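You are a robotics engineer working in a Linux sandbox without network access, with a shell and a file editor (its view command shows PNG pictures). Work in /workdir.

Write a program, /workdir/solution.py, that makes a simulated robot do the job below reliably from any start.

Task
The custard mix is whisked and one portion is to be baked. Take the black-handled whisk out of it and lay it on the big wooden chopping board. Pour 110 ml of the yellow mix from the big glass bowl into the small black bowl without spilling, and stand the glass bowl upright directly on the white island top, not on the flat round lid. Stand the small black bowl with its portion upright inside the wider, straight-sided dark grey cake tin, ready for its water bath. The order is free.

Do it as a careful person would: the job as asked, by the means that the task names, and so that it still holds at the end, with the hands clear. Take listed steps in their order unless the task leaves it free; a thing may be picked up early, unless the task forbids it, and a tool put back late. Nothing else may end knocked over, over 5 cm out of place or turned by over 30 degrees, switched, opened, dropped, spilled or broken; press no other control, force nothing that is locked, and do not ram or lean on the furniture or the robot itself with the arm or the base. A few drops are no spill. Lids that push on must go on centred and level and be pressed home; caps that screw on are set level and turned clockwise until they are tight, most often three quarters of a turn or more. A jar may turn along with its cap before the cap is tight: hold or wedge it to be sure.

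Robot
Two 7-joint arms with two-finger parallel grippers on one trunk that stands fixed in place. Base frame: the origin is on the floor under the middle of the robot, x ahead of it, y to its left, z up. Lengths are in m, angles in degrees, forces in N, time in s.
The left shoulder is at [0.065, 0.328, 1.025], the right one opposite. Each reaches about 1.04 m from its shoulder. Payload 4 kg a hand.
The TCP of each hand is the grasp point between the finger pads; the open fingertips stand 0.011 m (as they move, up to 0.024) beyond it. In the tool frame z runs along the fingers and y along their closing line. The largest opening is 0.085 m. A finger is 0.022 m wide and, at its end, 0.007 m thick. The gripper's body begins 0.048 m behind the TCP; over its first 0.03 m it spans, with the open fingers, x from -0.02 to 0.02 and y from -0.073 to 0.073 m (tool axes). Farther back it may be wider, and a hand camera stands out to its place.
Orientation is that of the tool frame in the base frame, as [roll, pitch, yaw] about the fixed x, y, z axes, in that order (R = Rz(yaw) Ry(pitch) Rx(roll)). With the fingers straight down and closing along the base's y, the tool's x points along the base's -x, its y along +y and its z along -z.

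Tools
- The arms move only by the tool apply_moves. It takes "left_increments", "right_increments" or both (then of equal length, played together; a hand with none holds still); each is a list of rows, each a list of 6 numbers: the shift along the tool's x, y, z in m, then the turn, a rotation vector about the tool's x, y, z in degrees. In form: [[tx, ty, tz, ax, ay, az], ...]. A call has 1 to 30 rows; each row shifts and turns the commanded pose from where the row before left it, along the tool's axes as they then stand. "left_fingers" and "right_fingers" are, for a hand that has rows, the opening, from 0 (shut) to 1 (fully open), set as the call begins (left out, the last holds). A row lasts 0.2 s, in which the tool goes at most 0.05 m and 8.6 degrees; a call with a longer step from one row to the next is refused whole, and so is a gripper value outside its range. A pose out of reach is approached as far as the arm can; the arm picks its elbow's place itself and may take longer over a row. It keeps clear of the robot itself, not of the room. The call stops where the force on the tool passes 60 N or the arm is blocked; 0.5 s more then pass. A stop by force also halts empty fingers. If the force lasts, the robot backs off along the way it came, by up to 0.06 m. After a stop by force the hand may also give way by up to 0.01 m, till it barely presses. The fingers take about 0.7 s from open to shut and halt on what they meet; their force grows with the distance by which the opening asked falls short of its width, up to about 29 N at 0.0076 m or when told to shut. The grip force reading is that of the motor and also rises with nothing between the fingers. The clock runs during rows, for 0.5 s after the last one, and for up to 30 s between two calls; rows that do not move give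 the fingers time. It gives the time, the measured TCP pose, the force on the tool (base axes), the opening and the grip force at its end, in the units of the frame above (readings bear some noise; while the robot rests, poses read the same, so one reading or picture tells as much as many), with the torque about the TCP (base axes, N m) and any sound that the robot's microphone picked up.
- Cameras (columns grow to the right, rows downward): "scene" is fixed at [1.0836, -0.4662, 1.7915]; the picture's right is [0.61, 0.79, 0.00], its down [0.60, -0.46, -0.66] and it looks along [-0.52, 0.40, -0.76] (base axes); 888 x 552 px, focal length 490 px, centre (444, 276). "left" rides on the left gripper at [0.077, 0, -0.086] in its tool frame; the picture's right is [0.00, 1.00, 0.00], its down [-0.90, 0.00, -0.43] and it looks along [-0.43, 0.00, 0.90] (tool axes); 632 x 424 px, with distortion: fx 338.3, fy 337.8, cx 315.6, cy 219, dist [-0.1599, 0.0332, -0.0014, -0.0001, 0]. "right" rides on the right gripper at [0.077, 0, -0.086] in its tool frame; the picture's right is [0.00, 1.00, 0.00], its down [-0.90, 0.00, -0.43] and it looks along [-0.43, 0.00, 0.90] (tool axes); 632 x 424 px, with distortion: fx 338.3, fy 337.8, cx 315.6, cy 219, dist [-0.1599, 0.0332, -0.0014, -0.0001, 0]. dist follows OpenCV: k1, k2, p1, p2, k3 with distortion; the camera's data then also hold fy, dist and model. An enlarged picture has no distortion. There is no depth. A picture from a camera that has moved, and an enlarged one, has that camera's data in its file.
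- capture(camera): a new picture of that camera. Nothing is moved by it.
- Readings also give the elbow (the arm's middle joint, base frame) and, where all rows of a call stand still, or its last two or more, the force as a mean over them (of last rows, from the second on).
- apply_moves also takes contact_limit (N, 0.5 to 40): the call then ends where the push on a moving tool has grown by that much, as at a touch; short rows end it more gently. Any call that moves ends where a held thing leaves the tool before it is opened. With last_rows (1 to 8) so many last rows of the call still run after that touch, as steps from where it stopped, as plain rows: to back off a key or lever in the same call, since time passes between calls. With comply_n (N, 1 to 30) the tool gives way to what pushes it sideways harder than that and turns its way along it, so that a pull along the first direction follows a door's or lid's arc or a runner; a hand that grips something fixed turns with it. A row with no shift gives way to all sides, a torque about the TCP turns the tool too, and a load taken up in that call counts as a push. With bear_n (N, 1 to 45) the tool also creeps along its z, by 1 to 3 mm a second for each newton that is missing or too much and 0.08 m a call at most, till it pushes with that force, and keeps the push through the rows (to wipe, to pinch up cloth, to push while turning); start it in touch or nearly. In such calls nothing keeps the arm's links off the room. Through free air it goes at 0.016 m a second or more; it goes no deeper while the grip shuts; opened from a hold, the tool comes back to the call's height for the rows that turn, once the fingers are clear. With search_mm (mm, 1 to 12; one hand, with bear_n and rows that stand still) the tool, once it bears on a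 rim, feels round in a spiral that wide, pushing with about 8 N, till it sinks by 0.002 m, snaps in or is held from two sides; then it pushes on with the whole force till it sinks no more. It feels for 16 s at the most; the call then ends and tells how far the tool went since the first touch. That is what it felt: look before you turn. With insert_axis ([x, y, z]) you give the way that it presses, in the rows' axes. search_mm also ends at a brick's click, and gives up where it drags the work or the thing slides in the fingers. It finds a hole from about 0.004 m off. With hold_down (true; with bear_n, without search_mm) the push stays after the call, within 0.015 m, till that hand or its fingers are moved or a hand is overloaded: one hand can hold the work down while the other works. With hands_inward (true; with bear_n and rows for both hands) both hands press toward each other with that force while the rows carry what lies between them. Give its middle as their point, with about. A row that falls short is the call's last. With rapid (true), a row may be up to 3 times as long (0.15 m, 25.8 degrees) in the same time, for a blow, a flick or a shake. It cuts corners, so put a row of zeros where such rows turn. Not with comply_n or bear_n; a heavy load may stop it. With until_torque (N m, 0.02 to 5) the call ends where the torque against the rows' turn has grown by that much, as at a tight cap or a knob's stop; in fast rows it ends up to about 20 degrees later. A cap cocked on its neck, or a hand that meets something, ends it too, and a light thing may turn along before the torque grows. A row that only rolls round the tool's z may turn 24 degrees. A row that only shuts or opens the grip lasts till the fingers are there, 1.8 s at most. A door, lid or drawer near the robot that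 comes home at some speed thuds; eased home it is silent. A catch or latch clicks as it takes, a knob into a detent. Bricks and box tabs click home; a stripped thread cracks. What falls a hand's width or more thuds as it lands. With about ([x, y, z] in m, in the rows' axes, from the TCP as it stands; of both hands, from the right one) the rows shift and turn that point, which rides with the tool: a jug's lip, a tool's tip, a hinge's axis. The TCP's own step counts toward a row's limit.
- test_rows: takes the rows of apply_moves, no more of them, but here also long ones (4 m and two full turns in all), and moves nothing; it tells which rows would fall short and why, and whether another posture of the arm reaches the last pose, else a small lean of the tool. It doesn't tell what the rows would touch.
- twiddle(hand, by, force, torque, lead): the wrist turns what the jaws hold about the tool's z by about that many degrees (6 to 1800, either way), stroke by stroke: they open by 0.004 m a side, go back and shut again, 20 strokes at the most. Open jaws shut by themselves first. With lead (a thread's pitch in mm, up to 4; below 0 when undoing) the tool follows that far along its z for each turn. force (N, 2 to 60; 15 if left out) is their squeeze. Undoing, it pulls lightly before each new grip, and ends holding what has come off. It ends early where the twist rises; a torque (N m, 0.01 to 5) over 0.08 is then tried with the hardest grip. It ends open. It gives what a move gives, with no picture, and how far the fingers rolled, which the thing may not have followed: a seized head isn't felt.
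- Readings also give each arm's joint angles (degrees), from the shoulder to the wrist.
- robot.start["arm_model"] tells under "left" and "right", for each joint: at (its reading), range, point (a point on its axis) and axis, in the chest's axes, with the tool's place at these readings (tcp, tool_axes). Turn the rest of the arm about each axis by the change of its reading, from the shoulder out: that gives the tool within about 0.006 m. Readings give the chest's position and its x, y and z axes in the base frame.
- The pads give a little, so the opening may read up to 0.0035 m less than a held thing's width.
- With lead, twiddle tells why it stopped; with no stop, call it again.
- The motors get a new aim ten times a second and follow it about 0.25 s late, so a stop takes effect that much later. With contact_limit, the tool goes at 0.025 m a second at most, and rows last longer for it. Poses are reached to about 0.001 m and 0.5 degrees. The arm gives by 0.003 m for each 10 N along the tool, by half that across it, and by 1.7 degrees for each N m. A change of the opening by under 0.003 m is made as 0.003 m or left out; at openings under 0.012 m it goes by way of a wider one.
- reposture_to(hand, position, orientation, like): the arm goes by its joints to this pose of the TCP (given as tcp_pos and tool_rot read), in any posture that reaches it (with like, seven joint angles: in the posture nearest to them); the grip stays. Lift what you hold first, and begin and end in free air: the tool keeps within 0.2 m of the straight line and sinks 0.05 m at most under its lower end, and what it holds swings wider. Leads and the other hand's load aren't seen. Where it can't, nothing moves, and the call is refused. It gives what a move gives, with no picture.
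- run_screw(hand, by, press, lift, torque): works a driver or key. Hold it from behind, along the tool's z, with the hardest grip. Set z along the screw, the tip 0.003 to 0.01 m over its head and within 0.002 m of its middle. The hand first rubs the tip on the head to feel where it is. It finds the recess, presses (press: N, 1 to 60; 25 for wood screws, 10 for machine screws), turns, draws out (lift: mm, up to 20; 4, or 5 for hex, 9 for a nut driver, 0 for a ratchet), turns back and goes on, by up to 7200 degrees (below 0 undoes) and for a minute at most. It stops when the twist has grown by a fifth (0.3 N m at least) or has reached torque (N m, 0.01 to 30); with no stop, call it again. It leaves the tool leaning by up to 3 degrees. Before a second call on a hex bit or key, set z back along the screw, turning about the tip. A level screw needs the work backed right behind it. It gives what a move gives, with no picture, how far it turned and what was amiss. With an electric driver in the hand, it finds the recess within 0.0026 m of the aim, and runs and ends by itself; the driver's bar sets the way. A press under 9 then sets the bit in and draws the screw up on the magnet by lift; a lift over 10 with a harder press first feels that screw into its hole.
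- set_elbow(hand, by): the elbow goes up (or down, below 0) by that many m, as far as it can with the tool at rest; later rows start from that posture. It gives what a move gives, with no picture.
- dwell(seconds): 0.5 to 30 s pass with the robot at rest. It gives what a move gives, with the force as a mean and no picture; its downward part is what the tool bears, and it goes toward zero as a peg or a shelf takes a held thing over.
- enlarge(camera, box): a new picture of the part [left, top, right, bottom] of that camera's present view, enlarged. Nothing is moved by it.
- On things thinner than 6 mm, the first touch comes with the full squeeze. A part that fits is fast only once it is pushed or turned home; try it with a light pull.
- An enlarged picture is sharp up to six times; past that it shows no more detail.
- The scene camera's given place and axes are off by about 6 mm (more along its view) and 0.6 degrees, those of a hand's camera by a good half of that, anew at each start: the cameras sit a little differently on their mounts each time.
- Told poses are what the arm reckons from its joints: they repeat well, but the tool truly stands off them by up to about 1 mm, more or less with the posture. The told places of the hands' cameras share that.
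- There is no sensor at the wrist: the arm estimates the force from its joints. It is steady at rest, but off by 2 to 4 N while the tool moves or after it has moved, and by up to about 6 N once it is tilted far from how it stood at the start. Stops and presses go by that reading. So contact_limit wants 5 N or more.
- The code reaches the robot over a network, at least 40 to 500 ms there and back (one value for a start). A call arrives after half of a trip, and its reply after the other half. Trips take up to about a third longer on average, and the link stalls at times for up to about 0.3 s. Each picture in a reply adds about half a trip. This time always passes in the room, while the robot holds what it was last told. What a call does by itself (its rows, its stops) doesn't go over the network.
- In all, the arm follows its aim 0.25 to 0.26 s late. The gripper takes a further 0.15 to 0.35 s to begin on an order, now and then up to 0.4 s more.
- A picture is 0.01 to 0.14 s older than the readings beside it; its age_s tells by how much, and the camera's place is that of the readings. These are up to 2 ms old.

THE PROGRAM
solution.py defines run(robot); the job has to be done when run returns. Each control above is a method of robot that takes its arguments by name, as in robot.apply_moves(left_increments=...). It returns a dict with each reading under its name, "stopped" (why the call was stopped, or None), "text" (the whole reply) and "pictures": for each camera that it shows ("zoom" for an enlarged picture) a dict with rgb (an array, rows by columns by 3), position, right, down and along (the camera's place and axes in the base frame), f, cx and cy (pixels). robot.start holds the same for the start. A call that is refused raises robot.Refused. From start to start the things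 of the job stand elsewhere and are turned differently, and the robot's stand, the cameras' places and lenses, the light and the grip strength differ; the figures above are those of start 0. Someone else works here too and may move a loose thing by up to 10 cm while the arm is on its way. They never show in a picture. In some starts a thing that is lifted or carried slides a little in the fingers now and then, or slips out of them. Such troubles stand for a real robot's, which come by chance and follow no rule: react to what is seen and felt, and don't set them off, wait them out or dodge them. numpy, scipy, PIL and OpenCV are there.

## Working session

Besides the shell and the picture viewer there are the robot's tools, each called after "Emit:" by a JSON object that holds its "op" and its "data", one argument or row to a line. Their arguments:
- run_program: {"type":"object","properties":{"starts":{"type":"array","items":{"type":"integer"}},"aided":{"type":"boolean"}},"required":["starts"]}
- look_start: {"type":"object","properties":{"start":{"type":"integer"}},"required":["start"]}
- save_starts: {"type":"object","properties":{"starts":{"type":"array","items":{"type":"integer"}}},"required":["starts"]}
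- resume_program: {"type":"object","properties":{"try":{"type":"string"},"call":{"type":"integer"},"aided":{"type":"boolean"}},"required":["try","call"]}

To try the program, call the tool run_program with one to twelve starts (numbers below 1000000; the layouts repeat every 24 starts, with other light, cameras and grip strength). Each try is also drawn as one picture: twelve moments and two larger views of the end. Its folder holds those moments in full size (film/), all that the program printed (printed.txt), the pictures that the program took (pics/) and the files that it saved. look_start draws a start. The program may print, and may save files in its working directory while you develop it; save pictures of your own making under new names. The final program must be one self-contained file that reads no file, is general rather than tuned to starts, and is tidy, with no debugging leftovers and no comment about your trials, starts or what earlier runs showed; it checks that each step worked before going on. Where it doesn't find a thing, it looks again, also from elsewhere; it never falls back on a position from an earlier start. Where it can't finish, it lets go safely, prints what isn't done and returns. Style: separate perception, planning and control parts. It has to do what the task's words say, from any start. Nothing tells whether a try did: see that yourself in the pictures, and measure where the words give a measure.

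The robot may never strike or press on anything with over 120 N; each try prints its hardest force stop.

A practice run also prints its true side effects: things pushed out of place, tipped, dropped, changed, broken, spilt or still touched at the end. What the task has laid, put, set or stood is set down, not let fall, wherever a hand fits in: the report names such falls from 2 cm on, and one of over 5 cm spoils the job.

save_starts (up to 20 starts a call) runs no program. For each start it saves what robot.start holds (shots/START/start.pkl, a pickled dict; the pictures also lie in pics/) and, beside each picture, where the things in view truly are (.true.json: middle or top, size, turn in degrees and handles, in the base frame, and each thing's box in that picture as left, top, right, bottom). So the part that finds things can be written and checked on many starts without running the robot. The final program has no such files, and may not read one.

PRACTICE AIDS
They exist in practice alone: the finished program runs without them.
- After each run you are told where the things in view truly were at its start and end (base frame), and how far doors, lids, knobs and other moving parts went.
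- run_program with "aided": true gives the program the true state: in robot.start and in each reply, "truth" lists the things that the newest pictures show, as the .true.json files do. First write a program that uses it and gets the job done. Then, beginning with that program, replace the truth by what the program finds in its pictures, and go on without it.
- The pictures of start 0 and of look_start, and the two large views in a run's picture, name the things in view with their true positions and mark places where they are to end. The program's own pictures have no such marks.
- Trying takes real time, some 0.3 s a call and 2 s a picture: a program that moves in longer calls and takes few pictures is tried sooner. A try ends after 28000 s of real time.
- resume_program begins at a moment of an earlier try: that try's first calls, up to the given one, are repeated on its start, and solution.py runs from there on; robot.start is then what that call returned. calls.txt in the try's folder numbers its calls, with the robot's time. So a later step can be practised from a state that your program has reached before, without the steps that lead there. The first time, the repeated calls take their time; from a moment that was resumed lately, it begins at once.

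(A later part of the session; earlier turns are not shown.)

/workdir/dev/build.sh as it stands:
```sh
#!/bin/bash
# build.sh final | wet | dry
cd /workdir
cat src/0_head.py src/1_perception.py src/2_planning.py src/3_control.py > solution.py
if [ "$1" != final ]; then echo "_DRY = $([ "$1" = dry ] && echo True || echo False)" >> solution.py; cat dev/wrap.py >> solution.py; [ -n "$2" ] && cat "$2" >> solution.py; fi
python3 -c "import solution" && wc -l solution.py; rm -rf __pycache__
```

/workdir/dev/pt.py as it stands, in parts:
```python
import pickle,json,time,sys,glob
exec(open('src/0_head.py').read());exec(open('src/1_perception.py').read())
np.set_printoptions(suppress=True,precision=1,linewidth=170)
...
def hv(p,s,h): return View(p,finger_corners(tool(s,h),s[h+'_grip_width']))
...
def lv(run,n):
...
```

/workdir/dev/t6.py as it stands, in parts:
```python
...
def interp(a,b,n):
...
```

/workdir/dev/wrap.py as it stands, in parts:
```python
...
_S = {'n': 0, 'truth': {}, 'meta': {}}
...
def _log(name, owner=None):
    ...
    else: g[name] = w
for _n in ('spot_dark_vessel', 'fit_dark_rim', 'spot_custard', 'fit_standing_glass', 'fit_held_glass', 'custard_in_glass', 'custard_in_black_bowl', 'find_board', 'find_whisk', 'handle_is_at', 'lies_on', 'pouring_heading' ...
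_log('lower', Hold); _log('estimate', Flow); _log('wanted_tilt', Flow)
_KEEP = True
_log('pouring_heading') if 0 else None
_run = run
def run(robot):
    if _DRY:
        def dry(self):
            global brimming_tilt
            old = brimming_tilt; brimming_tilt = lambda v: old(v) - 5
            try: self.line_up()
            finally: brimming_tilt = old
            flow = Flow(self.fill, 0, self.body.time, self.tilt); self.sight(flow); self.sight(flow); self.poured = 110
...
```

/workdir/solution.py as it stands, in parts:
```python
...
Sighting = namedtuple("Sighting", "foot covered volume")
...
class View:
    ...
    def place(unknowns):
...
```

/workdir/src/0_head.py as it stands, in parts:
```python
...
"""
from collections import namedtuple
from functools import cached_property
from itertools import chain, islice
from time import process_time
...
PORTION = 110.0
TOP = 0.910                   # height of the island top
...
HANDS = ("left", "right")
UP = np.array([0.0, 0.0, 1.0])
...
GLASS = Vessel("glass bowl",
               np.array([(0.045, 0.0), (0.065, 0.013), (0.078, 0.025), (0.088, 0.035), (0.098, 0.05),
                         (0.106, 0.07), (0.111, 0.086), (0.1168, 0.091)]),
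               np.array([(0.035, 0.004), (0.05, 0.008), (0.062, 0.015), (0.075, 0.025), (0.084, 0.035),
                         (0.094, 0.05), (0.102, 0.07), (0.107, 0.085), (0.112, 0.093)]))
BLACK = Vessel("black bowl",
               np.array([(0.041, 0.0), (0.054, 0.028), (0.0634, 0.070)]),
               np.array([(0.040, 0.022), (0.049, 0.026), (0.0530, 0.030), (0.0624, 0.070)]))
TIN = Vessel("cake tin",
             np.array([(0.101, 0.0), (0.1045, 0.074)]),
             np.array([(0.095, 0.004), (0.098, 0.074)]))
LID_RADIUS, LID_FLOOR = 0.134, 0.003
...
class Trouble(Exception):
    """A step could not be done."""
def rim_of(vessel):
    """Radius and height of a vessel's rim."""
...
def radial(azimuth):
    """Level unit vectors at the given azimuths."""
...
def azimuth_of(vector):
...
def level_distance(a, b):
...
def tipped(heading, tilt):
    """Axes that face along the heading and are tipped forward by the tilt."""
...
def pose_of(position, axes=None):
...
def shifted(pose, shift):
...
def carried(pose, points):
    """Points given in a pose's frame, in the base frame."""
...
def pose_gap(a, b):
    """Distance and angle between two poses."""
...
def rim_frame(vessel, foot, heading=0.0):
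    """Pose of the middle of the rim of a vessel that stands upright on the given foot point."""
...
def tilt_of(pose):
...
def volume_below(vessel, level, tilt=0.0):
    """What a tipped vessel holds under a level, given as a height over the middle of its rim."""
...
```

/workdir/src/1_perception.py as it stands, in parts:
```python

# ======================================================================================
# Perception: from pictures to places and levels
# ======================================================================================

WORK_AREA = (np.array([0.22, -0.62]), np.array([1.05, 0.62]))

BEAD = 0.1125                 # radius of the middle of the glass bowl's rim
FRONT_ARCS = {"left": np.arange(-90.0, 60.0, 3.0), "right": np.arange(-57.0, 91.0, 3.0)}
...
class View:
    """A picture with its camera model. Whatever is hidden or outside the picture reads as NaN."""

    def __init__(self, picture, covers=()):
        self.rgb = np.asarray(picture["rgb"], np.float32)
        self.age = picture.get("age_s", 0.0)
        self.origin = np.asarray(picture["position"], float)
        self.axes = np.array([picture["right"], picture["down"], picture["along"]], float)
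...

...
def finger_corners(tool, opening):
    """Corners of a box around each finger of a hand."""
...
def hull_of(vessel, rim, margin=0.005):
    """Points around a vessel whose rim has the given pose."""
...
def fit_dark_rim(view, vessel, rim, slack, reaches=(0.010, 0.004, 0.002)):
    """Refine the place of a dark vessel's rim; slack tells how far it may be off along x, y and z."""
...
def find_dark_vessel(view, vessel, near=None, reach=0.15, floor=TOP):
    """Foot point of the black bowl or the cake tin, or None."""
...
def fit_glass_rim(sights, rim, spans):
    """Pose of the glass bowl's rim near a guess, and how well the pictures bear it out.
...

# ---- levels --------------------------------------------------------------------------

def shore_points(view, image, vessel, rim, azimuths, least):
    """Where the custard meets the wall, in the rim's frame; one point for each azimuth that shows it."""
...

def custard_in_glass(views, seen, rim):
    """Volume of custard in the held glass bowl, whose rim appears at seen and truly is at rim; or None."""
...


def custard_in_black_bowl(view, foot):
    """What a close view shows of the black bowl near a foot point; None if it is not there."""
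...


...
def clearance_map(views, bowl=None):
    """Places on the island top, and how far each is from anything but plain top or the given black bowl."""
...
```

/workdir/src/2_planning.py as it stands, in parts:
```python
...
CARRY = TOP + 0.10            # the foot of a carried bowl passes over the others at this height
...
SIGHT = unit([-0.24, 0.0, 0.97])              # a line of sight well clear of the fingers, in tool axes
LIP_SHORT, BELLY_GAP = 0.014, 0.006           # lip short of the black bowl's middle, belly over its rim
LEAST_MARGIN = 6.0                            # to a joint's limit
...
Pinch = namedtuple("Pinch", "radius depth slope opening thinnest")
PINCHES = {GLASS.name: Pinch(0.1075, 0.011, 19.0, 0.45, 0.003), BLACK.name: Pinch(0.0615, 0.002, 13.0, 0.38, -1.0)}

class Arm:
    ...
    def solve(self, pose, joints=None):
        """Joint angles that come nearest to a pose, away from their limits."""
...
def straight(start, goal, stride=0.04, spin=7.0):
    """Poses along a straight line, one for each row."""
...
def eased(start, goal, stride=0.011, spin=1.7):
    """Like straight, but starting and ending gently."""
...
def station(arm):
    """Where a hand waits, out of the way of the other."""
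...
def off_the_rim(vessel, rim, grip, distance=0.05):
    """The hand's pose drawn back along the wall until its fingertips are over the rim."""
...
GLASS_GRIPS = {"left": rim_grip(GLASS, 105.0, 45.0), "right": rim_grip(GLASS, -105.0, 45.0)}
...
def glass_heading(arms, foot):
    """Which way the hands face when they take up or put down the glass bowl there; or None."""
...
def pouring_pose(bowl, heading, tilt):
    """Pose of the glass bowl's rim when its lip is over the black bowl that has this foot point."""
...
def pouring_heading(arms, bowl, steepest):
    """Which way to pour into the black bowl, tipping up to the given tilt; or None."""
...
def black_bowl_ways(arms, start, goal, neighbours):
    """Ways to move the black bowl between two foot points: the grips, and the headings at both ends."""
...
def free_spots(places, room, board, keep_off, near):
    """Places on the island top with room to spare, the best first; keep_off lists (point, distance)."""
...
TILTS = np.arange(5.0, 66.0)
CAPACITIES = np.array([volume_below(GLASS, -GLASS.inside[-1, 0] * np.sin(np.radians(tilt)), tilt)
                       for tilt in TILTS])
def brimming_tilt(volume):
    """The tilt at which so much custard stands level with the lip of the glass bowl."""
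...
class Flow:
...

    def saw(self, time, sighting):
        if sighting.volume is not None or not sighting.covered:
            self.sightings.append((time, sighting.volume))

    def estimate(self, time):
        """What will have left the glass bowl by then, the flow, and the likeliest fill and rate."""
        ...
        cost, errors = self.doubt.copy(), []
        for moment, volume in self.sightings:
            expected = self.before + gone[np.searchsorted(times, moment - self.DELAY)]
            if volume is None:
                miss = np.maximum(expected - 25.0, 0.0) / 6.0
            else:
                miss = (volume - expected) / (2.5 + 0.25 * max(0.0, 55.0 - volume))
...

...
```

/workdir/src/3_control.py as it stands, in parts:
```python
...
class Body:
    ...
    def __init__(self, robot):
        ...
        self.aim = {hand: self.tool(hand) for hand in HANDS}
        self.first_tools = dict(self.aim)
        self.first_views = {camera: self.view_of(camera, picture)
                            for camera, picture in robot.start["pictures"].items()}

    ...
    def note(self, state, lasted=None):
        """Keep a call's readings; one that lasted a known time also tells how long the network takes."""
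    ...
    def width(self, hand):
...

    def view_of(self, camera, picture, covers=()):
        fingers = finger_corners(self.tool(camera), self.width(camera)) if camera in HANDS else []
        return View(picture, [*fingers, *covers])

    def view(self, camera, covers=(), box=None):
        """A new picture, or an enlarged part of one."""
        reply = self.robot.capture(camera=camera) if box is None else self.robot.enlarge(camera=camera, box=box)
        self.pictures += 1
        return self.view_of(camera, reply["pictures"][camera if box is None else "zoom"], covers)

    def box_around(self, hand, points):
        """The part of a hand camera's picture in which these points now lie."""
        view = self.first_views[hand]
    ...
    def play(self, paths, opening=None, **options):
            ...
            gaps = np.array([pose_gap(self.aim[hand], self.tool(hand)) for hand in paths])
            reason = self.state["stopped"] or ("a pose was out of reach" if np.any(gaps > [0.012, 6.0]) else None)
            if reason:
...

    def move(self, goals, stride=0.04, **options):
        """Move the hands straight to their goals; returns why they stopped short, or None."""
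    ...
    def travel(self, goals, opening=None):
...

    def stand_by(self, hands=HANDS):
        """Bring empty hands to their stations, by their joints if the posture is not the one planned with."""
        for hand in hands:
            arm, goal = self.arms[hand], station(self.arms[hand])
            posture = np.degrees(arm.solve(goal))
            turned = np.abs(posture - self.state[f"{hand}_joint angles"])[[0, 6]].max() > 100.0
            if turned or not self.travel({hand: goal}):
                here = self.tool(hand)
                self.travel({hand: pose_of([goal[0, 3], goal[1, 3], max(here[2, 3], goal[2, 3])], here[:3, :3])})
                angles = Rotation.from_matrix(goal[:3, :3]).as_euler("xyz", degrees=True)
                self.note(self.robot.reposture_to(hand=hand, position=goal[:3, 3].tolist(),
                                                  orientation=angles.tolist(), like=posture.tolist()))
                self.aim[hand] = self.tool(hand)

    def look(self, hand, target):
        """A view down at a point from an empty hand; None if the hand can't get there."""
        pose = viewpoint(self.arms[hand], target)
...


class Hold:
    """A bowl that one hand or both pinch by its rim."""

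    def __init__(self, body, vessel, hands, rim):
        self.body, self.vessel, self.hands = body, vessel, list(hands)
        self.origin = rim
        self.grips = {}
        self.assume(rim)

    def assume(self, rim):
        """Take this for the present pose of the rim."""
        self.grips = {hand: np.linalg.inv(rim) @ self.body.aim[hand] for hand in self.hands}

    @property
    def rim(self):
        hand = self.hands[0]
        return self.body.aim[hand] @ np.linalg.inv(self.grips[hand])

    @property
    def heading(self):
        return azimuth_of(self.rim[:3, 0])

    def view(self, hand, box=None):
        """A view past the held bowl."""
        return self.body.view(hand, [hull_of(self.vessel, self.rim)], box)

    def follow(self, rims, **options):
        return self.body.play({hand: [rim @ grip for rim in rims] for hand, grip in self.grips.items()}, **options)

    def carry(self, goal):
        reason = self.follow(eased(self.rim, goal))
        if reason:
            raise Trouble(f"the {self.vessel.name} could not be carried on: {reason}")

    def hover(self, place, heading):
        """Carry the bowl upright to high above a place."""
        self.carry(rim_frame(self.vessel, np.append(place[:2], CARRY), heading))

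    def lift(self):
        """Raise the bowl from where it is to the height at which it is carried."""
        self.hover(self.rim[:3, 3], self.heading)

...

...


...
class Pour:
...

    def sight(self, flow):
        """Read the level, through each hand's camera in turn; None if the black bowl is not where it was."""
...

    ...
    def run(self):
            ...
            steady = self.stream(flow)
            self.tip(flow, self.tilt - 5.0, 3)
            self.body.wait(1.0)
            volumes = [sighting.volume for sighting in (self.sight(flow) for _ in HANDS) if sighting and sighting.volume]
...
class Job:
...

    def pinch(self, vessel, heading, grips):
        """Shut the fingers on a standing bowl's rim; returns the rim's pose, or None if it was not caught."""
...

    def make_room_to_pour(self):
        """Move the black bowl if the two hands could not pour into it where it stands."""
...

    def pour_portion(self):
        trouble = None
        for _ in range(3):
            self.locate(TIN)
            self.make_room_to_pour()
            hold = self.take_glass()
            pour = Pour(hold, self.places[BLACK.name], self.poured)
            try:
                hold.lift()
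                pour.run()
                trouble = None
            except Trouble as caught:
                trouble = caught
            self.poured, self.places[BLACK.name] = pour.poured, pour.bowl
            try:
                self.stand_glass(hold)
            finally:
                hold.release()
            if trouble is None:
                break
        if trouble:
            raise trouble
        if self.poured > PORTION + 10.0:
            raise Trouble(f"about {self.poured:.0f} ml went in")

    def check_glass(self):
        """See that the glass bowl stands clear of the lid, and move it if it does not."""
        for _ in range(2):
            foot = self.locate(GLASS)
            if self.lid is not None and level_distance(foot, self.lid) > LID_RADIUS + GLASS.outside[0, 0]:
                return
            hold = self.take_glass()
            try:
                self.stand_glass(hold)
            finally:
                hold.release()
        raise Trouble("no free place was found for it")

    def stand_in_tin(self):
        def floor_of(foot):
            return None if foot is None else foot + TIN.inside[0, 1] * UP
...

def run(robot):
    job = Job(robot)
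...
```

```bash
cd /workdir; cp -r src dev/src_009; python3 - <<'E'
import re
def sub(path, old, new, count=1):
    s=open(path).read(); assert s.count(old)>=1, old; assert count!=1 or s.count(old)==1, old
    open(path,'w').write(s.replace(old,new))
def between(path, a, b, new):
    s=open(path).read(); i=s.index(a); j=s.index(b,i) if b else len(s)
    open(path,'w').write(s[:i]+new+s[j:])
H,P,L,C=['src/'+n for n in('0_head.py','1_perception.py','2_planning.py','3_control.py')]
sub(H,'from collections import namedtuple\n','from collections import namedtuple\nfrom contextlib import contextmanager, suppress\n')

# ---- perception
sub(P,'''    def __init__(self, picture, covers=()):
''','''    def __init__(self, picture, covers=(), mount_error=0.0):
''')
sub(P,'self.origin = np.asarray(picture["position"], float)','self.origin = np.asarray(picture["position"], float) + mount_error')
sub(P,'''# ---- levels ----''','''def rim_seen_by_each(views, rim):
    """Middle of the standing glass bowl's rim as each hand sees it from over its grip; None if it has gone."""
    fits = {hand: fit_glass_rim([(views[hand], FRONT_ARCS[hand])], rim, (0.022, 0.022, 0.01, 0, 0)) for hand in HANDS}
    middles = {hand: seen[:3, 3] for hand, (seen, support) in fits.items() if support > 0.6}
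    return middles if len(middles) == 2 and level_distance(*middles.values()) < 0.025 else None


def find_held_glass(views, rim):
    """Pose of the rim of the glass bowl between the hands, or None."""
    seen, support = fit_glass_rim([(views[hand], FRONT_ARCS[hand]) for hand in HANDS], rim,
                                  (0.009, 0.004, 0.009, 5.0, 7.0))
    return seen if support > 0.4 else None


def black_bowl_under_lip(views, foot):
    """Foot point of the black bowl as seen past and through the held glass bowl; None if it has gone."""
    fits = [fit_dark_rim(view, BLACK, rim_frame(BLACK, foot), (0.02, 0.02, 1e-5)) for view in views.values()]
    middles = [rim[:2, 3] for rim, agreeing in fits if agreeing > 0.33 and level_distance(rim[:3, 3], foot) < 0.025]
    return np.append(np.mean(middles, axis=0), foot[2]) if middles else None


# ---- levels ----''')
between(P,'def custard_in_glass','def custard_in_black_bowl','''def custard_in_glass(views, rim):
    """Volume of custard in the held glass bowl, or None."""
    arcs = {"left": np.arange(-50.0, 15.0, 2.0), "right": np.arange(-15.0, 50.0, 2.0)}
    shore = np.concatenate([shore_points(views[hand], views[hand].yellow, GLASS, rim, arcs[hand], 0.25)
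                            for hand in HANDS])
    return volume_below(GLASS, np.median(shore @ rim[2, :3]), tilt_of(rim)) if len(shore) > 15 else None


''')

# ---- planning
sub(L,'LIP_SHORT, BELLY_GAP = 0.014, 0.006 ','LIP_SHORT, BELLY_GAP = 0.020, 0.006 ')
sub(L,'0.38, -1.0)}','0.38, 0.0008)}')
between(L,'    def saw(self','    def estimate','''    def saw(self, time, sighting):
        self.sightings.append((time, sighting))

''')
sub(L,'''        for moment, volume in self.sightings:
            expected = self.before + gone[np.searchsorted(times, moment - self.DELAY)]
            if volume is None:
                miss = np.maximum(expected - 25.0, 0.0) / 6.0
''','''        for moment, (_, covered, volume) in self.sightings:
            expected = self.before + gone[np.searchsorted(times, moment - self.DELAY)]
            if volume is None:
                miss = np.maximum(12.0 - expected if covered else expected - 25.0, 0.0) / 6.0
''')

# ---- control
sub(C,'''        self.first_tools = dict(self.aim)
''','''        self.first_tools, self.mount_errors = dict(self.aim), {hand: np.zeros(3) for hand in HANDS}
''')
between(C,'    def view_of','    def view(self, camera','''    def view_of(self, camera, picture, covers=()):
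        if camera not in HANDS:
            return View(picture, covers)
        tool = self.tool(camera)
        return View(picture, [*finger_corners(tool, self.width(camera)), *covers],
                    tool[:3, :3] @ self.mount_errors[camera])

    def calibrate(self, hand, seen, true):
        """Correct the place of a hand's camera by where it sees a point whose true place is known."""
        self.mount_errors[hand] = self.mount_errors[hand] + self.tool(hand)[:3, :3].T @ (true - seen)

''')
sub(C,'''("a pose was out of reach" if np.any''','''(FELL_SHORT if np.any''')
sub(C,'''# ======================================================================================


class Body:''','''# ======================================================================================

FELL_SHORT = "a pose was out of reach"


class Body:''')
between(C,'    def stand_by','    def look','''    def stand_by(self, hands=HANDS):
        """Bring empty hands to their stations, in the posture that all plans start from."""
        for hand in hands:
            goal, here = station(self.arms[hand]), self.tool(hand)
            posture = np.degrees(self.arms[hand].solve(goal))
            distance, angle = pose_gap(here, goal)
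            if distance > 0.01:
                self.travel({hand: goal if angle < 100.0 else pose_of(goal[:3, 3], here[:3, :3])})
            if np.abs(posture - self.state[f"{hand}_joint angles"]).max() > 20.0:
                angles = Rotation.from_matrix(goal[:3, :3]).as_euler("xyz", degrees=True)
                with suppress(self.robot.Refused):
                    self.note(self.robot.reposture_to(hand=hand, position=goal[:3, 3].tolist(),
                                                      orientation=angles.tolist(), like=posture.tolist()))
                self.aim[hand] = self.tool(hand)

''')
between(C,'class Hold:','    def sight(self, flow)','''class Hold:
    """A bowl that one hand or both pinch by its rim."""

    def __init__(self, body, vessel, hands, rim):
        self.body, self.vessel, self.hands = body, vessel, list(hands)
        self.origin, self.stands, self.grips = rim, True, {}
        self.assume(rim)

    def assume(self, rim):
        """Take this for the present pose of the rim."""
        self.grips = {hand: np.linalg.inv(rim) @ self.body.aim[hand] for hand in self.hands}

    @property
    def rim(self):
        hand = self.hands[0]
        return self.body.aim[hand] @ np.linalg.inv(self.grips[hand])

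    @property
    def pinching(self):
        """The hands that still have the wall between their fingers."""
        return [hand for hand in self.hands if self.body.width(hand) > PINCHES[self.vessel.name].thinnest]

    def view(self, camera, box=None):
        """A view past the held bowl."""
        return self.body.view(camera, [hull_of(self.vessel, self.rim)], box)

    def play(self, rims, **options):
        return self.body.play({hand: [rim @ grip for rim in rims] for hand, grip in self.grips.items()}, **options)

    def follow(self, rims, **options):
        """Move the bowl through poses of its rim; returns why it stopped short, or None."""
        self.stands = False
        reason = self.play(rims, **options) if self.pinching == self.hands else None
        if self.pinching != self.hands:
            raise Trouble(f"the {self.vessel.name} slipped from the fingers")
        return reason

    def carry(self, goal):
        reason = self.follow(eased(self.rim, goal))
        if reason == FELL_SHORT:
            reason = self.follow(eased(self.rim, goal))
        if reason:
            raise Trouble(f"the {self.vessel.name} could not be carried on: {reason}")

    def hover(self, place, heading):
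        """Carry the bowl upright to high above a place."""
        self.carry(rim_frame(self.vessel, np.append(place[:2], CARRY), heading))

    def lift(self):
        """Raise the bowl from where it is to the height at which it is carried."""
        self.hover(self.rim[:3, 3], azimuth_of(self.rim[:3, 0]))

    def sink(self, foot):
        """Lower the bowl until something bears it; returns how high that is over the foot point's height."""
        def height():
            return self.rim[2, 3] - rim_of(self.vessel)[1] - foot[2]

        for _ in range(2):
            near = shifted(self.rim, -max(0.0, height() - 0.012) * UP)
            path = straight(self.rim, near, 0.005) + straight(near, shifted(near, -0.032 * UP), 0.002)
            self.play(path, contact_limit=3.0 + 3.0 * len(self.hands))
            if height() < 0.012:
                break
        self.stands = True
        return height()

    def lower(self, foot, heading):
        """Lower the hovering bowl until it stands; tells whether that was at the height of the foot point."""
        self.carry(rim_frame(self.vessel, foot + (0.08 if self.vessel is BLACK else 0.025) * UP, heading))
        return self.sink(foot) < 0.012

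    def release(self):
        """Open the fingers and draw them back, though not before the bowl stands on something."""
        if self.pinching and not self.stands:
            self.sink(TOP * UP)
        rim = self.rim
        self.body.set_fingers(self.hands, PINCHES[self.vessel.name].opening)
        self.body.move({hand: off_the_rim(self.vessel, rim, grip) for hand, grip in self.grips.items()}, 0.01)


class GlassHold(Hold):
    """The glass bowl between both hands, whose cameras tell how it sags or slides in the fingers."""

    def __init__(self, body, rim):
        super().__init__(body, GLASS, HANDS, rim)
        self.views = {}

    def inspect(self):
        """Look how the bowl lies in the hands; returns the volume of custard in it, or None."""
        self.views = {hand: self.body.view(hand) for hand in HANDS}
        seen = find_held_glass(self.views, self.rim)
        if seen is None:
            return None
        self.assume(seen)
        return custard_in_glass(self.views, seen)


class Pour:
    """Tips the held glass bowl over the black bowl until the portion is in it."""

    def __init__(self, hold, bowl, poured):
        self.body, self.hold = hold.body, hold
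        self.bowl, self.poured = bowl, poured
        self.heading, self.tilt, self.fill = 0.0, 0.0, None
        self.looks = 0

    def pose(self, tilt):
        return pouring_pose(self.bowl, self.heading, tilt)

    def line_up(self):
        """Bring the lip over the black bowl, tipped to a little short of pouring."""
        self.fill = self.hold.inspect() or self.hold.inspect()
        if self.fill is None:
            raise Trouble("the custard in the glass bowl can't be made out")
        self.heading = pouring_heading(self.body.arms, self.bowl, brimming_tilt(self.fill - PORTION - 80.0))
        if self.heading is None:
            raise Trouble("the black bowl stands out of reach for pouring")
        for short, rise in ((11.0, 0.01), (5.0, 0.0)):
            self.hold.carry(shifted(self.pose(brimming_tilt(self.fill) - short), rise * UP))
            self.fill = max(self.hold.inspect() or self.fill, self.fill - 60.0)
            seen = black_bowl_under_lip(self.hold.views, self.bowl)
            if seen is None:
                raise Trouble("the black bowl is not under the lip")
            self.bowl = seen
        self.tilt = brimming_tilt(self.fill) - 2.0
        self.hold.carry(self.pose(self.tilt))

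''')
sub(C,'''            self.tip(flow, self.tilt - 5.0, 3)
''','''            self.tip(flow, self.tilt - 5.0, 3)
''')
between(C,'    def pinch(self, vessel','    def make_room_to_pour','''    def confirm(self, vessel, rim, hands):
        """Foot point of a standing bowl as the hands see it from over their grips; None if it has gone."""
        views = {hand: self.body.view(hand) for hand in hands}
        foot = rim[:3, 3] - rim_of(vessel)[1] * UP
        if vessel is BLACK:
            return find_dark_vessel(*views.values(), BLACK, foot, 0.13)
        middles = rim_seen_by_each(views, rim)
        if middles is None:
            return None
        middle = np.mean(list(middles.values()), axis=0)
        for hand, seen in middles.items():
            self.body.calibrate(hand, seen, np.append(middle[:2], rim[2, 3]))
        return np.append(middle[:2], foot[2])

    def pinch(self, vessel, heading, grips):
        """Shut the fingers on a standing bowl's rim; returns the rim's pose, or None if it was not caught."""
        body, pinch = self.body, PINCHES[vessel.name]

        def above(rim):
            return {hand: off_the_rim(vessel, rim, grip) for hand, grip in grips.items()}

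        for _ in range(3):
            expected = self.places[vessel.name]
            rim = rim_frame(vessel, expected, heading)
            foot = self.confirm(vessel, rim, grips) if body.travel(above(rim), pinch.opening) else None
            if foot is None:
                return None
            self.places[vessel.name] = foot
            if level_distance(expected, foot) < 0.018:
                break
        else:
            return None
        rim = rim_frame(vessel, foot, heading)
        body.move(above(rim))
        if not body.move({hand: rim @ grip for hand, grip in grips.items()}, 0.01, contact_limit=8.0):
            body.set_fingers(grips, 0.0)
            if all(pinch.thinnest < body.width(hand) < 0.014 for hand in grips):
                return rim
            body.set_fingers(grips, pinch.opening)
        body.move(above(rim), 0.01)
        return None

    def take_glass(self):
        for _ in range(4):
            self.body.stand_by()
            heading = glass_heading(self.body.arms, self.locate(GLASS))
            if heading is None:
                raise Trouble("the glass bowl stands out of reach")
            rim = self.pinch(GLASS, heading, GLASS_GRIPS)
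            if rim is not None:
                self.lid = self.places[GLASS.name] if self.lid is None else self.lid
                return GlassHold(self.body, rim)
        raise Trouble("the glass bowl could not be taken")

    def stand_glass(self, hold):
        """Stand the held glass bowl on a free part of the island top, or else back where it was."""
        home, facing = np.append(hold.origin[:2, 3], TOP), azimuth_of(hold.origin[:3, 0])
        keep_off = [(self.lid, LID_RADIUS + GLASS.outside[0, 0] + 0.018),
                    *((self.places[vessel.name], rim_of(vessel)[0] + 0.165) for vessel in (BLACK, TIN))]
        if tilt_of(hold.rim) > 10.0:
            hold.carry(shifted(hold.rim, 0.012 * UP))
        hold.hover(home, facing)
        hold.inspect()
        places, clearance = clearance_map([hold.view(camera) for camera in ("scene", *HANDS)])
        spots = free_spots(places, clearance - 0.065, self.board, keep_off, home)
        if level_distance(home, self.lid) > keep_off[0][1]:
            spots = chain([home], spots)
        ways = ((spot, glass_heading(self.body.arms, spot)) for spot in spots)
        for spot, heading in chain(islice((way for way in ways if way[1] is not None), 3), [(home, facing)]):
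            with suppress(Trouble):
                hold.lift()
                hold.hover(spot, heading)
                hold.inspect()
                if hold.lower(spot, heading):
                    self.places[GLASS.name] = spot
                    return

    @contextmanager
    def glass_in_hands(self):
        """Lift the glass bowl and, whatever happens meanwhile, stand it on the island top again."""
        hold = self.take_glass()
        try:
            hold.lift()
            yield hold
        finally:
            with suppress(Trouble):
                self.stand_glass(hold)
            hold.release()

    def move_black_bowl(self, goal, track=None):
        """Stand the black bowl on a foot point; track tells from a view of the scene where that now is."""
        for attempt in range(4):
            start = self.locate(BLACK)
            neighbours = [(vessel, self.places[vessel.name]) for vessel in (GLASS, TIN)]
            ways = list(islice(black_bowl_ways(self.body.arms, start, goal, neighbours), attempt + 1))
            if not ways:
                raise Trouble("the black bowl stands out of reach")
            grips, (first, last) = ways[-1]
            self.body.stand_by([hand for hand in HANDS if hand not in grips])
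            rim = self.pinch(BLACK, first, grips)
            if rim is None:
                continue
            hold = Hold(self.body, BLACK, grips, rim)
            try:
                for _ in range(4):
                    hold.lift()
                    hold.hover(goal, last)
                    seen = track(hold.view("scene")) if track else None
                    if seen is not None and level_distance(seen, goal) > 0.008:
                        goal = seen
                    elif hold.lower(goal, last):
                        self.places[BLACK.name] = goal
                        return
                hold.lift()
                hold.hover(rim[:3, 3], first)
                hold.lower(start, first)
            except Trouble:
                self.places[BLACK.name] = np.append(hold.rim[:2, 3], TOP)
            finally:
                hold.release()
        raise Trouble("the black bowl could not be moved")

''')
between(C,'    def pour_portion','def run(robot)','''    def pour_portion(self):
        for tries_left in (2, 1, 0):
            self.locate(TIN)
            self.make_room_to_pour()
            try:
                with self.glass_in_hands() as hold:
                    pour = Pour(hold, self.places[BLACK.name], self.poured)
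                    try:
                        pour.run()
                    finally:
                        self.poured, self.places[BLACK.name] = pour.poured, pour.bowl
                return
            except Trouble:
                if not tries_left:
                    raise

    def check_glass(self):
        """See that the glass bowl stands clear of the lid, and move it if it does not."""
        for _ in range(3):
            if level_distance(self.locate(GLASS), self.lid) > LID_RADIUS + GLASS.outside[0, 0]:
                return
            with self.glass_in_hands():
                pass
        raise Trouble("no free place was found for the glass bowl")

    def stand_in_tin(self):
        for _ in range(3):
            tin = self.locate(TIN)
            floor, before = tin + TIN.inside[0, 1] * UP, find_dark_vessel(self.body.view("scene"), TIN, tin)

            def track(view):
                now = find_dark_vessel(view, TIN, tin)
                return None if now is None or before is None else floor + now - before

            self.move_black_bowl(floor, track)
            if self.search(TIN.name, self.places[BLACK.name], portion_in_tin):
                return
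        raise Trouble("the black bowl is not in the tin")


''')
sub('dev/wrap.py',"'fit_standing_glass', 'fit_held_glass',","'fit_glass_rim', 'black_bowl_under_lip',")
sub('dev/wrap.py',"_log('lower', Hold);","_log('sink', Hold);")
sub('dev/wrap.py',"old(v) - 5","old(v) - 4")
E
dev/build.sh dry
cat > dev/t21.py <<'E'
exec(open('dev/pt.py').read());exec(open('src/2_planning.py').read())
rng=np.random.default_rng(0)
for run,pre in(('009_start0',37),('009_start6',37),('009_start6',75)):
  for k,h in enumerate(HANDS):
    p,T,s=lv(run,pre+k);v=hv(p,s,h);g=np.array(T['glass mixing bowl']['centre'])+[0,0,.0445]
    for d in(.015,.03,.045,.06,.1):
        o=[]
        for a in range(0,360,45):
            r,su=fit_glass_rim([(v,FRONT_ARCS[h])],pose_of(g+d*radial(float(a))),(.022,.022,.01,0,0));o.append('%.2f/%2d'%(su,level_distance(r[:3,3],g)*1e3))
        print(run,h,d,*o)
E
python3 dev/t21.py
```

```text
1596 solution.py
009_start0 left 0.015 1.01/ 7 0.95/ 0 0.96/ 1 1.00/10 0.95/ 3 1.00/10 0.96/ 0 0.95/ 0
009_start0 left 0.03 1.01/12 1.01/11 0.93/ 3 0.94/ 3 0.94/ 3 1.01/10 1.00/13 1.01/11
009_start0 left 0.045 0.61/63 0.61/52 0.82/16 0.93/ 3 0.41/61 0.95/ 1 0.98/18 1.00/14
009_start0 left 0.06 0.60/69 0.61/54 0.36/33 0.42/71 0.40/60 0.32/13 0.66/59 0.65/59
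009_start0 left 0.1 0.58/85 0.38/84 0.16/95 0.45/74 0.10/71 0.12/103 0.67/76 0.51/97
009_start0 right 0.015 1.27/ 3 1.29/ 5 1.30/ 3 1.30/ 3 1.26/ 4 1.26/ 3 1.26/ 3 1.26/ 5
009_start0 right 0.03 1.28/ 4 1.26/ 4 1.27/ 6 1.30/ 4 1.23/ 0 1.26/ 1 1.22/ 1 1.30/ 3
009_start0 right 0.045 1.17/15 1.20/12 1.07/17 1.25/ 2 0.40/58 1.23/ 1 1.05/13 1.26/ 4
009_start0 right 0.06 0.27/66 0.93/28 0.83/29 0.40/14 0.40/59 0.44/72 0.18/66 0.33/83
009_start0 right 0.1 0.29/103 0.28/75 0.25/84 0.25/65 0.10/83 0.39/78 0.21/101 0.57/128
009_start6 left 0.015 0.97/ 3 0.98/ 3 0.95/ 6 0.96/ 4 0.98/ 3 0.97/ 3 0.98/ 3 0.98/ 3
009_start6 left 0.03 0.98/12 0.99/ 3 0.92/ 6 0.99/ 3 0.94/ 4 0.97/ 3 0.96/ 4 0.98/ 3
009_start6 left 0.045 0.61/68 0.58/59 0.84/16 0.91/ 6 0.45/53 0.93/ 3 0.66/48 1.00/14
009_start6 left 0.06 0.63/63 0.62/58 0.39/26 0.44/62 0.43/56 0.26/59 0.68/48 0.68/54
009_start6 left 0.1 0.59/78 0.36/88 0.23/80 0.43/72 0.12/71 0.15/96 0.63/74 0.51/96
009_start6 right 0.015 1.19/ 3 1.22/ 2 1.22/ 3 1.22/ 3 1.19/ 2 1.23/ 5 1.21/ 4 1.22/ 2
009_start6 right 0.03 1.18/ 4 1.19/ 4 1.21/ 4 1.22/ 2 1.22/ 1 1.22/ 3 1.22/ 1 1.21/ 3
009_start6 right 0.045 0.91/28 1.20/ 7 1.02/16 1.18/ 2 0.46/51 0.42/61 0.20/45 1.22/ 1
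009_start6 right 0.06 0.33/77 0.92/27 0.87/32 0.27/63 0.46/57 0.45/61 0.20/69 0.35/81
009_start6 right 0.1 0.30/85 0.19/86 0.22/97 0.15/90 0.08/69 0.40/69 0.18/117 0.53/124
009_start6 left 0.015 1.12/ 6 1.11/ 6 1.10/ 4 1.12/ 6 1.12/ 5 1.08/ 4 1.12/ 5 1.12/ 7
009_start6 left 0.03 1.12/ 7 1.12/ 6 1.07/ 3 1.11/ 5 1.06/ 5 1.12/ 6 1.12/ 8 1.12/ 7
009_start6 left 0.045 1.08/15 1.11/ 5 1.00/14 1.00/16 0.94/21 1.05/ 3 0.88/18 1.12/11
009_start6 left 0.06 0.19/36 0.39/13 0.53/26 0.42/68 0.43/59 0.39/19 0.49/28 0.62/26
009_start6 left 0.1 0.37/121 0.09/93 0.13/100 0.40/80 0.09/76 0.26/89 0.22/70 0.04/95
009_start6 right 0.015 1.25/ 4 1.25/ 5 1.25/ 4 1.26/ 3 1.26/ 2 1.25/ 5 1.25/ 4 1.25/ 3
009_start6 right 0.03 1.25/ 5 1.25/ 5 1.25/ 5 1.25/ 3 1.23/ 1 1.25/ 2 1.25/ 3 1.25/ 3
009_start6 right 0.045 0.96/28 1.27/ 7 1.03/20 1.21/ 2 0.41/50 0.39/52 0.24/64 1.23/ 0
009_start6 right 0.06 0.30/29 0.99/26 0.88/33 0.20/51 0.39/52 0.40/54 0.25/63 0.44/12
009_start6 right 0.1 0.16/81 0.09/87 0.19/79 0.12/85 0.03/95 0.20/92 0.21/79 0.14/104
```

```bash
cd /workdir; cat > dev/psim.py <<'E'
import sys,time
for f in('0_head','1_perception','2_planning','3_control'): exec(open(f'src/{f}.py').read())
class World:
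    def __init__(s,rng,fill,err,rate,expo,trip,lag):
        s.rng,s.fill,s.rate,s.expo,s.trip,s.lag=rng,fill+err,rate,expo,trip,lag
        s.t=0;s.gone=0;s.shown=0;s.hist=[(0,0)];s.tl=[(0,brimming_tilt(fill)-2)];s.state={'time_s':0};s.cpu=time.process_time();s.peak=0;s.flowing=0
    def adv(s,d):
        for _ in range(int(round(d/.02))):
            s.t+=.02;tilt=np.interp(s.t,*np.transpose(s.tl));E=max(0,s.fill-s.gone-np.interp(tilt,TILTS,CAPACITIES));q=s.rate*(E/50)**s.expo
            s.gone+=.02*q;s.peak=max(s.peak,q);s.flowing+=.02*(q>.05);s.shown+=(s.gone-s.shown)*.02/s.lag;s.hist.append((s.t,s.shown))
    @property
    def time(s): return s.t
    def wait(s,d): s.adv(d+s.trip)
class P(Pour):
    def __init__(s,w,fill): s.body=w;s.fill=fill;s.tilt=w.tl[0][1];s.poured=0;s.looks=0;s.bias=w.rng.normal(0,1.5,2)
    def line_up(s): pass
    def sight(s,flow):
        w=s.body;w.adv(w.trip/2);s.looks+=1;v=np.interp(w.t-.15-.07,*np.transpose(w.hist));taken=w.t-.07;w.adv(w.trip+.14)
        vol=None if v<w.rng.uniform(20,50) or w.rng.random()<.1 else v+s.bias[s.looks%2]+w.rng.normal(0,1.5+.2*max(0,50-v))
        x=Sighting(None,v>22,vol);flow.saw(taken,x)
        if V: print('%5.1f tilt %.1f true %5.1f seen %s'%(w.t,s.tilt,w.gone,vol and round(vol)),np.round(flow.estimate(w.t),1))
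        return x
    def tip(s,flow,tilt,rows):
        w=s.body;w.adv(w.trip/2);w.tl+=[(w.t+.25,s.tilt),(w.t+.25+.2*rows,tilt)];w.adv(.2*rows+.5);s.tilt=tilt;r=w.t-.25;flow.tipped(r-.2*rows,r,tilt);w.adv(w.trip/2)
V=len(sys.argv)>1
R=[]
for k in ([int(sys.argv[1])] if V else range(60)):
    rng=np.random.default_rng(k);a=(rng.uniform(400,700),rng.normal(0,50),10*np.exp(rng.normal(0,.25)),rng.uniform(1.3,2.0),rng.uniform(.05,.65),rng.uniform(.3,.8))
    w=World(rng,*a);p=P(w,a[0])
    try: p.run();m=''
    except Trouble as e: m=str(e)
    w.adv(2);R.append((w.gone,w.t,w.flowing))
    if abs(w.gone-110)>4 or m or V: print(k,np.round(a,2),'-> %.1f told %.1f t %.1f peak %.0f'%(w.gone,p.poured,w.t,w.peak),m)
print(np.mean(R,0),np.std(R,0))
E
python3 dev/psim.py; python3 dev/psim.py 3
```

```text
13 [ 6.5944e+02 -1.5392e+02  1.2710e+01  1.4800e+00  1.0000e-01  7.7000e-01] -> 105.9 told 108.0 t 29.6 peak 13 
14 [ 6.4929e+02 -4.8970e+01  6.7500e+00  1.9000e+00  4.3000e-01  5.7000e-01] -> 105.6 told 105.2 t 26.9 peak 14 
30 [470.74  37.16   7.85   1.71   0.52   0.73] -> 116.9 told 116.2 t 23.2 peak 16 
34 [ 4.0121e+02 -6.2890e+01  1.9030e+01  1.7600e+00  3.4000e-01  6.9000e-01] -> 104.1 told 105.4 t 24.7 peak 16 
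47 [6.2254e+02 4.8700e+00 6.2200e+00 1.3700e+00 6.3000e-01 4.6000e-01] -> 106.0 told 105.6 t 25.3 peak 12 
50 [ 6.3623e+02 -2.3870e+01  1.1820e+01  1.9800e+00  1.9000e-01  6.2000e-01] -> 105.4 told 108.0 t 21.1 peak 15 
51 [ 6.8273e+02 -3.1100e+01  1.0200e+01  1.4600e+00  5.2000e-01  4.1000e-01] -> 114.3 told 113.5 t 40.5 peak 13 
54 [ 4.6674e+02 -9.8600e+00  1.3650e+01  1.7000e+00  1.0000e-01  5.3000e-01] -> 105.7 told 105.8 t 19.3 peak 13 
58 [4.927e+02 4.600e+00 5.900e+00 1.450e+00 5.600e-01 3.700e-01] -> 116.7 told 119.6 t 38.9 peak 11 
[109.10131425  25.76933333  13.678     ] [2.61009783 8.33447896 2.49514382]
  0.3 tilt 29.4 true   0.0 seen None [  0.    0.  425.7  10. ]
  2.0 tilt 31.4 true   0.0 seen None [  0.    0.  425.7  10. ]
  3.7 tilt 33.1 true   0.0 seen None [  9.1   8.3 425.7  10. ]
  5.1 tilt 33.8 true   0.0 seen None [ 22.4  10.1 425.7  10. ]
  6.4 tilt 34.3 true   0.0 seen None [ 34.5  10.  422.7  10. ]
  7.7 tilt 34.8 true   0.0 seen None [ 34.8   9.  404.7  10. ]
  9.0 tilt 35.5 true   0.0 seen None [ 34.9   8.9 386.7  10. ]
 10.3 tilt 36.2 true   0.5 seen None [ 33.8   9.1 368.7  10. ]
 11.7 tilt 36.9 true   3.5 seen None [ 35.1   9.3 353.7  10. ]
 13.0 tilt 37.6 true  10.0 seen None [ 34.1   9.2 335.7  10. ]
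 14.3 tilt 38.4 true  19.9 seen None [ 35.4   9.3 320.7  10. ]
 15.6 tilt 39.2 true  32.4 seen None [ 50.   10.  320.7  10. ]
 16.9 tilt 40.0 true  46.0 seen 38 [ 47.5   9.6 301.7  10. ]
 18.3 tilt 40.8 true  60.4 seen 47 [ 59.3  10.1 299.3  10. ]
 19.6 tilt 41.6 true  75.0 seen 63 [ 72.6  10.3 298.5  10. ]
 20.9 tilt 42.3 true  88.8 seen 74 [ 85.4   9.6 297.6  10. ]
 21.2 tilt 42.3 true  91.5 seen 82 [ 90.    8.8 299.5  10. ]
 21.5 tilt 42.3 true  93.9 seen 78 [ 89.1   8.  296.   10. ]
 22.8 tilt 42.4 true 102.8 seen 93 [ 99.7   6.1 296.6  10. ]
 23.1 tilt 42.4 true 104.5 seen 95 [100.5   5.6 295.7  10. ]
 23.4 tilt 42.4 true 106.0 seen 100 [103.1   5.2 296.6  10. ]
 23.7 tilt 42.4 true 107.4 seen 100 [104.5   4.8 296.4  10. ]
 24.0 tilt 42.4 true 108.7 seen 102 [106.8   4.5 297.4  10. ]
 26.6 tilt 37.4 true 110.2 seen 107 [106.8   0.  295.7  10. ]
 26.9 tilt 37.4 true 110.2 seen 106 [106.4   0.  295.4  10. ]
3 [ 4.2569e+02 -1.2778e+02  1.1100e+01  1.7100e+00  1.1000e-01  5.2000e-01] -> 110.2 told 106.4 t 28.9 peak 13 
[110.16734664  28.94        14.96      ] [0. 0. 0.]
```

```bash
cd /workdir; python3 - <<'E'
s=open('dev/wrap.py').read()
s=s.replace("_KEEP = True\n_log('pouring_heading') if 0 else None\n","""_KEEP = True
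_prun = Pour.run
def _pr(self):
    try: _prun(self)
    finally: print('RESULT poured %.1f fill %s heading %s tilt %.1f trip %.2f looks %d' % (self.poured, self.fill, self.heading, self.tilt, self.body.trip, self.looks))
Pour.run = _pr
_tinit = Trouble.__init__
def _ti(self, *a): print('RESULT trouble at call', _S['n'], *a); _tinit(self, *a)
Trouble.__init__ = _ti
""")
open('dev/wrap.py','w').write(s)
E
dev/build.sh wet
```

```text
1603 solution.py
```

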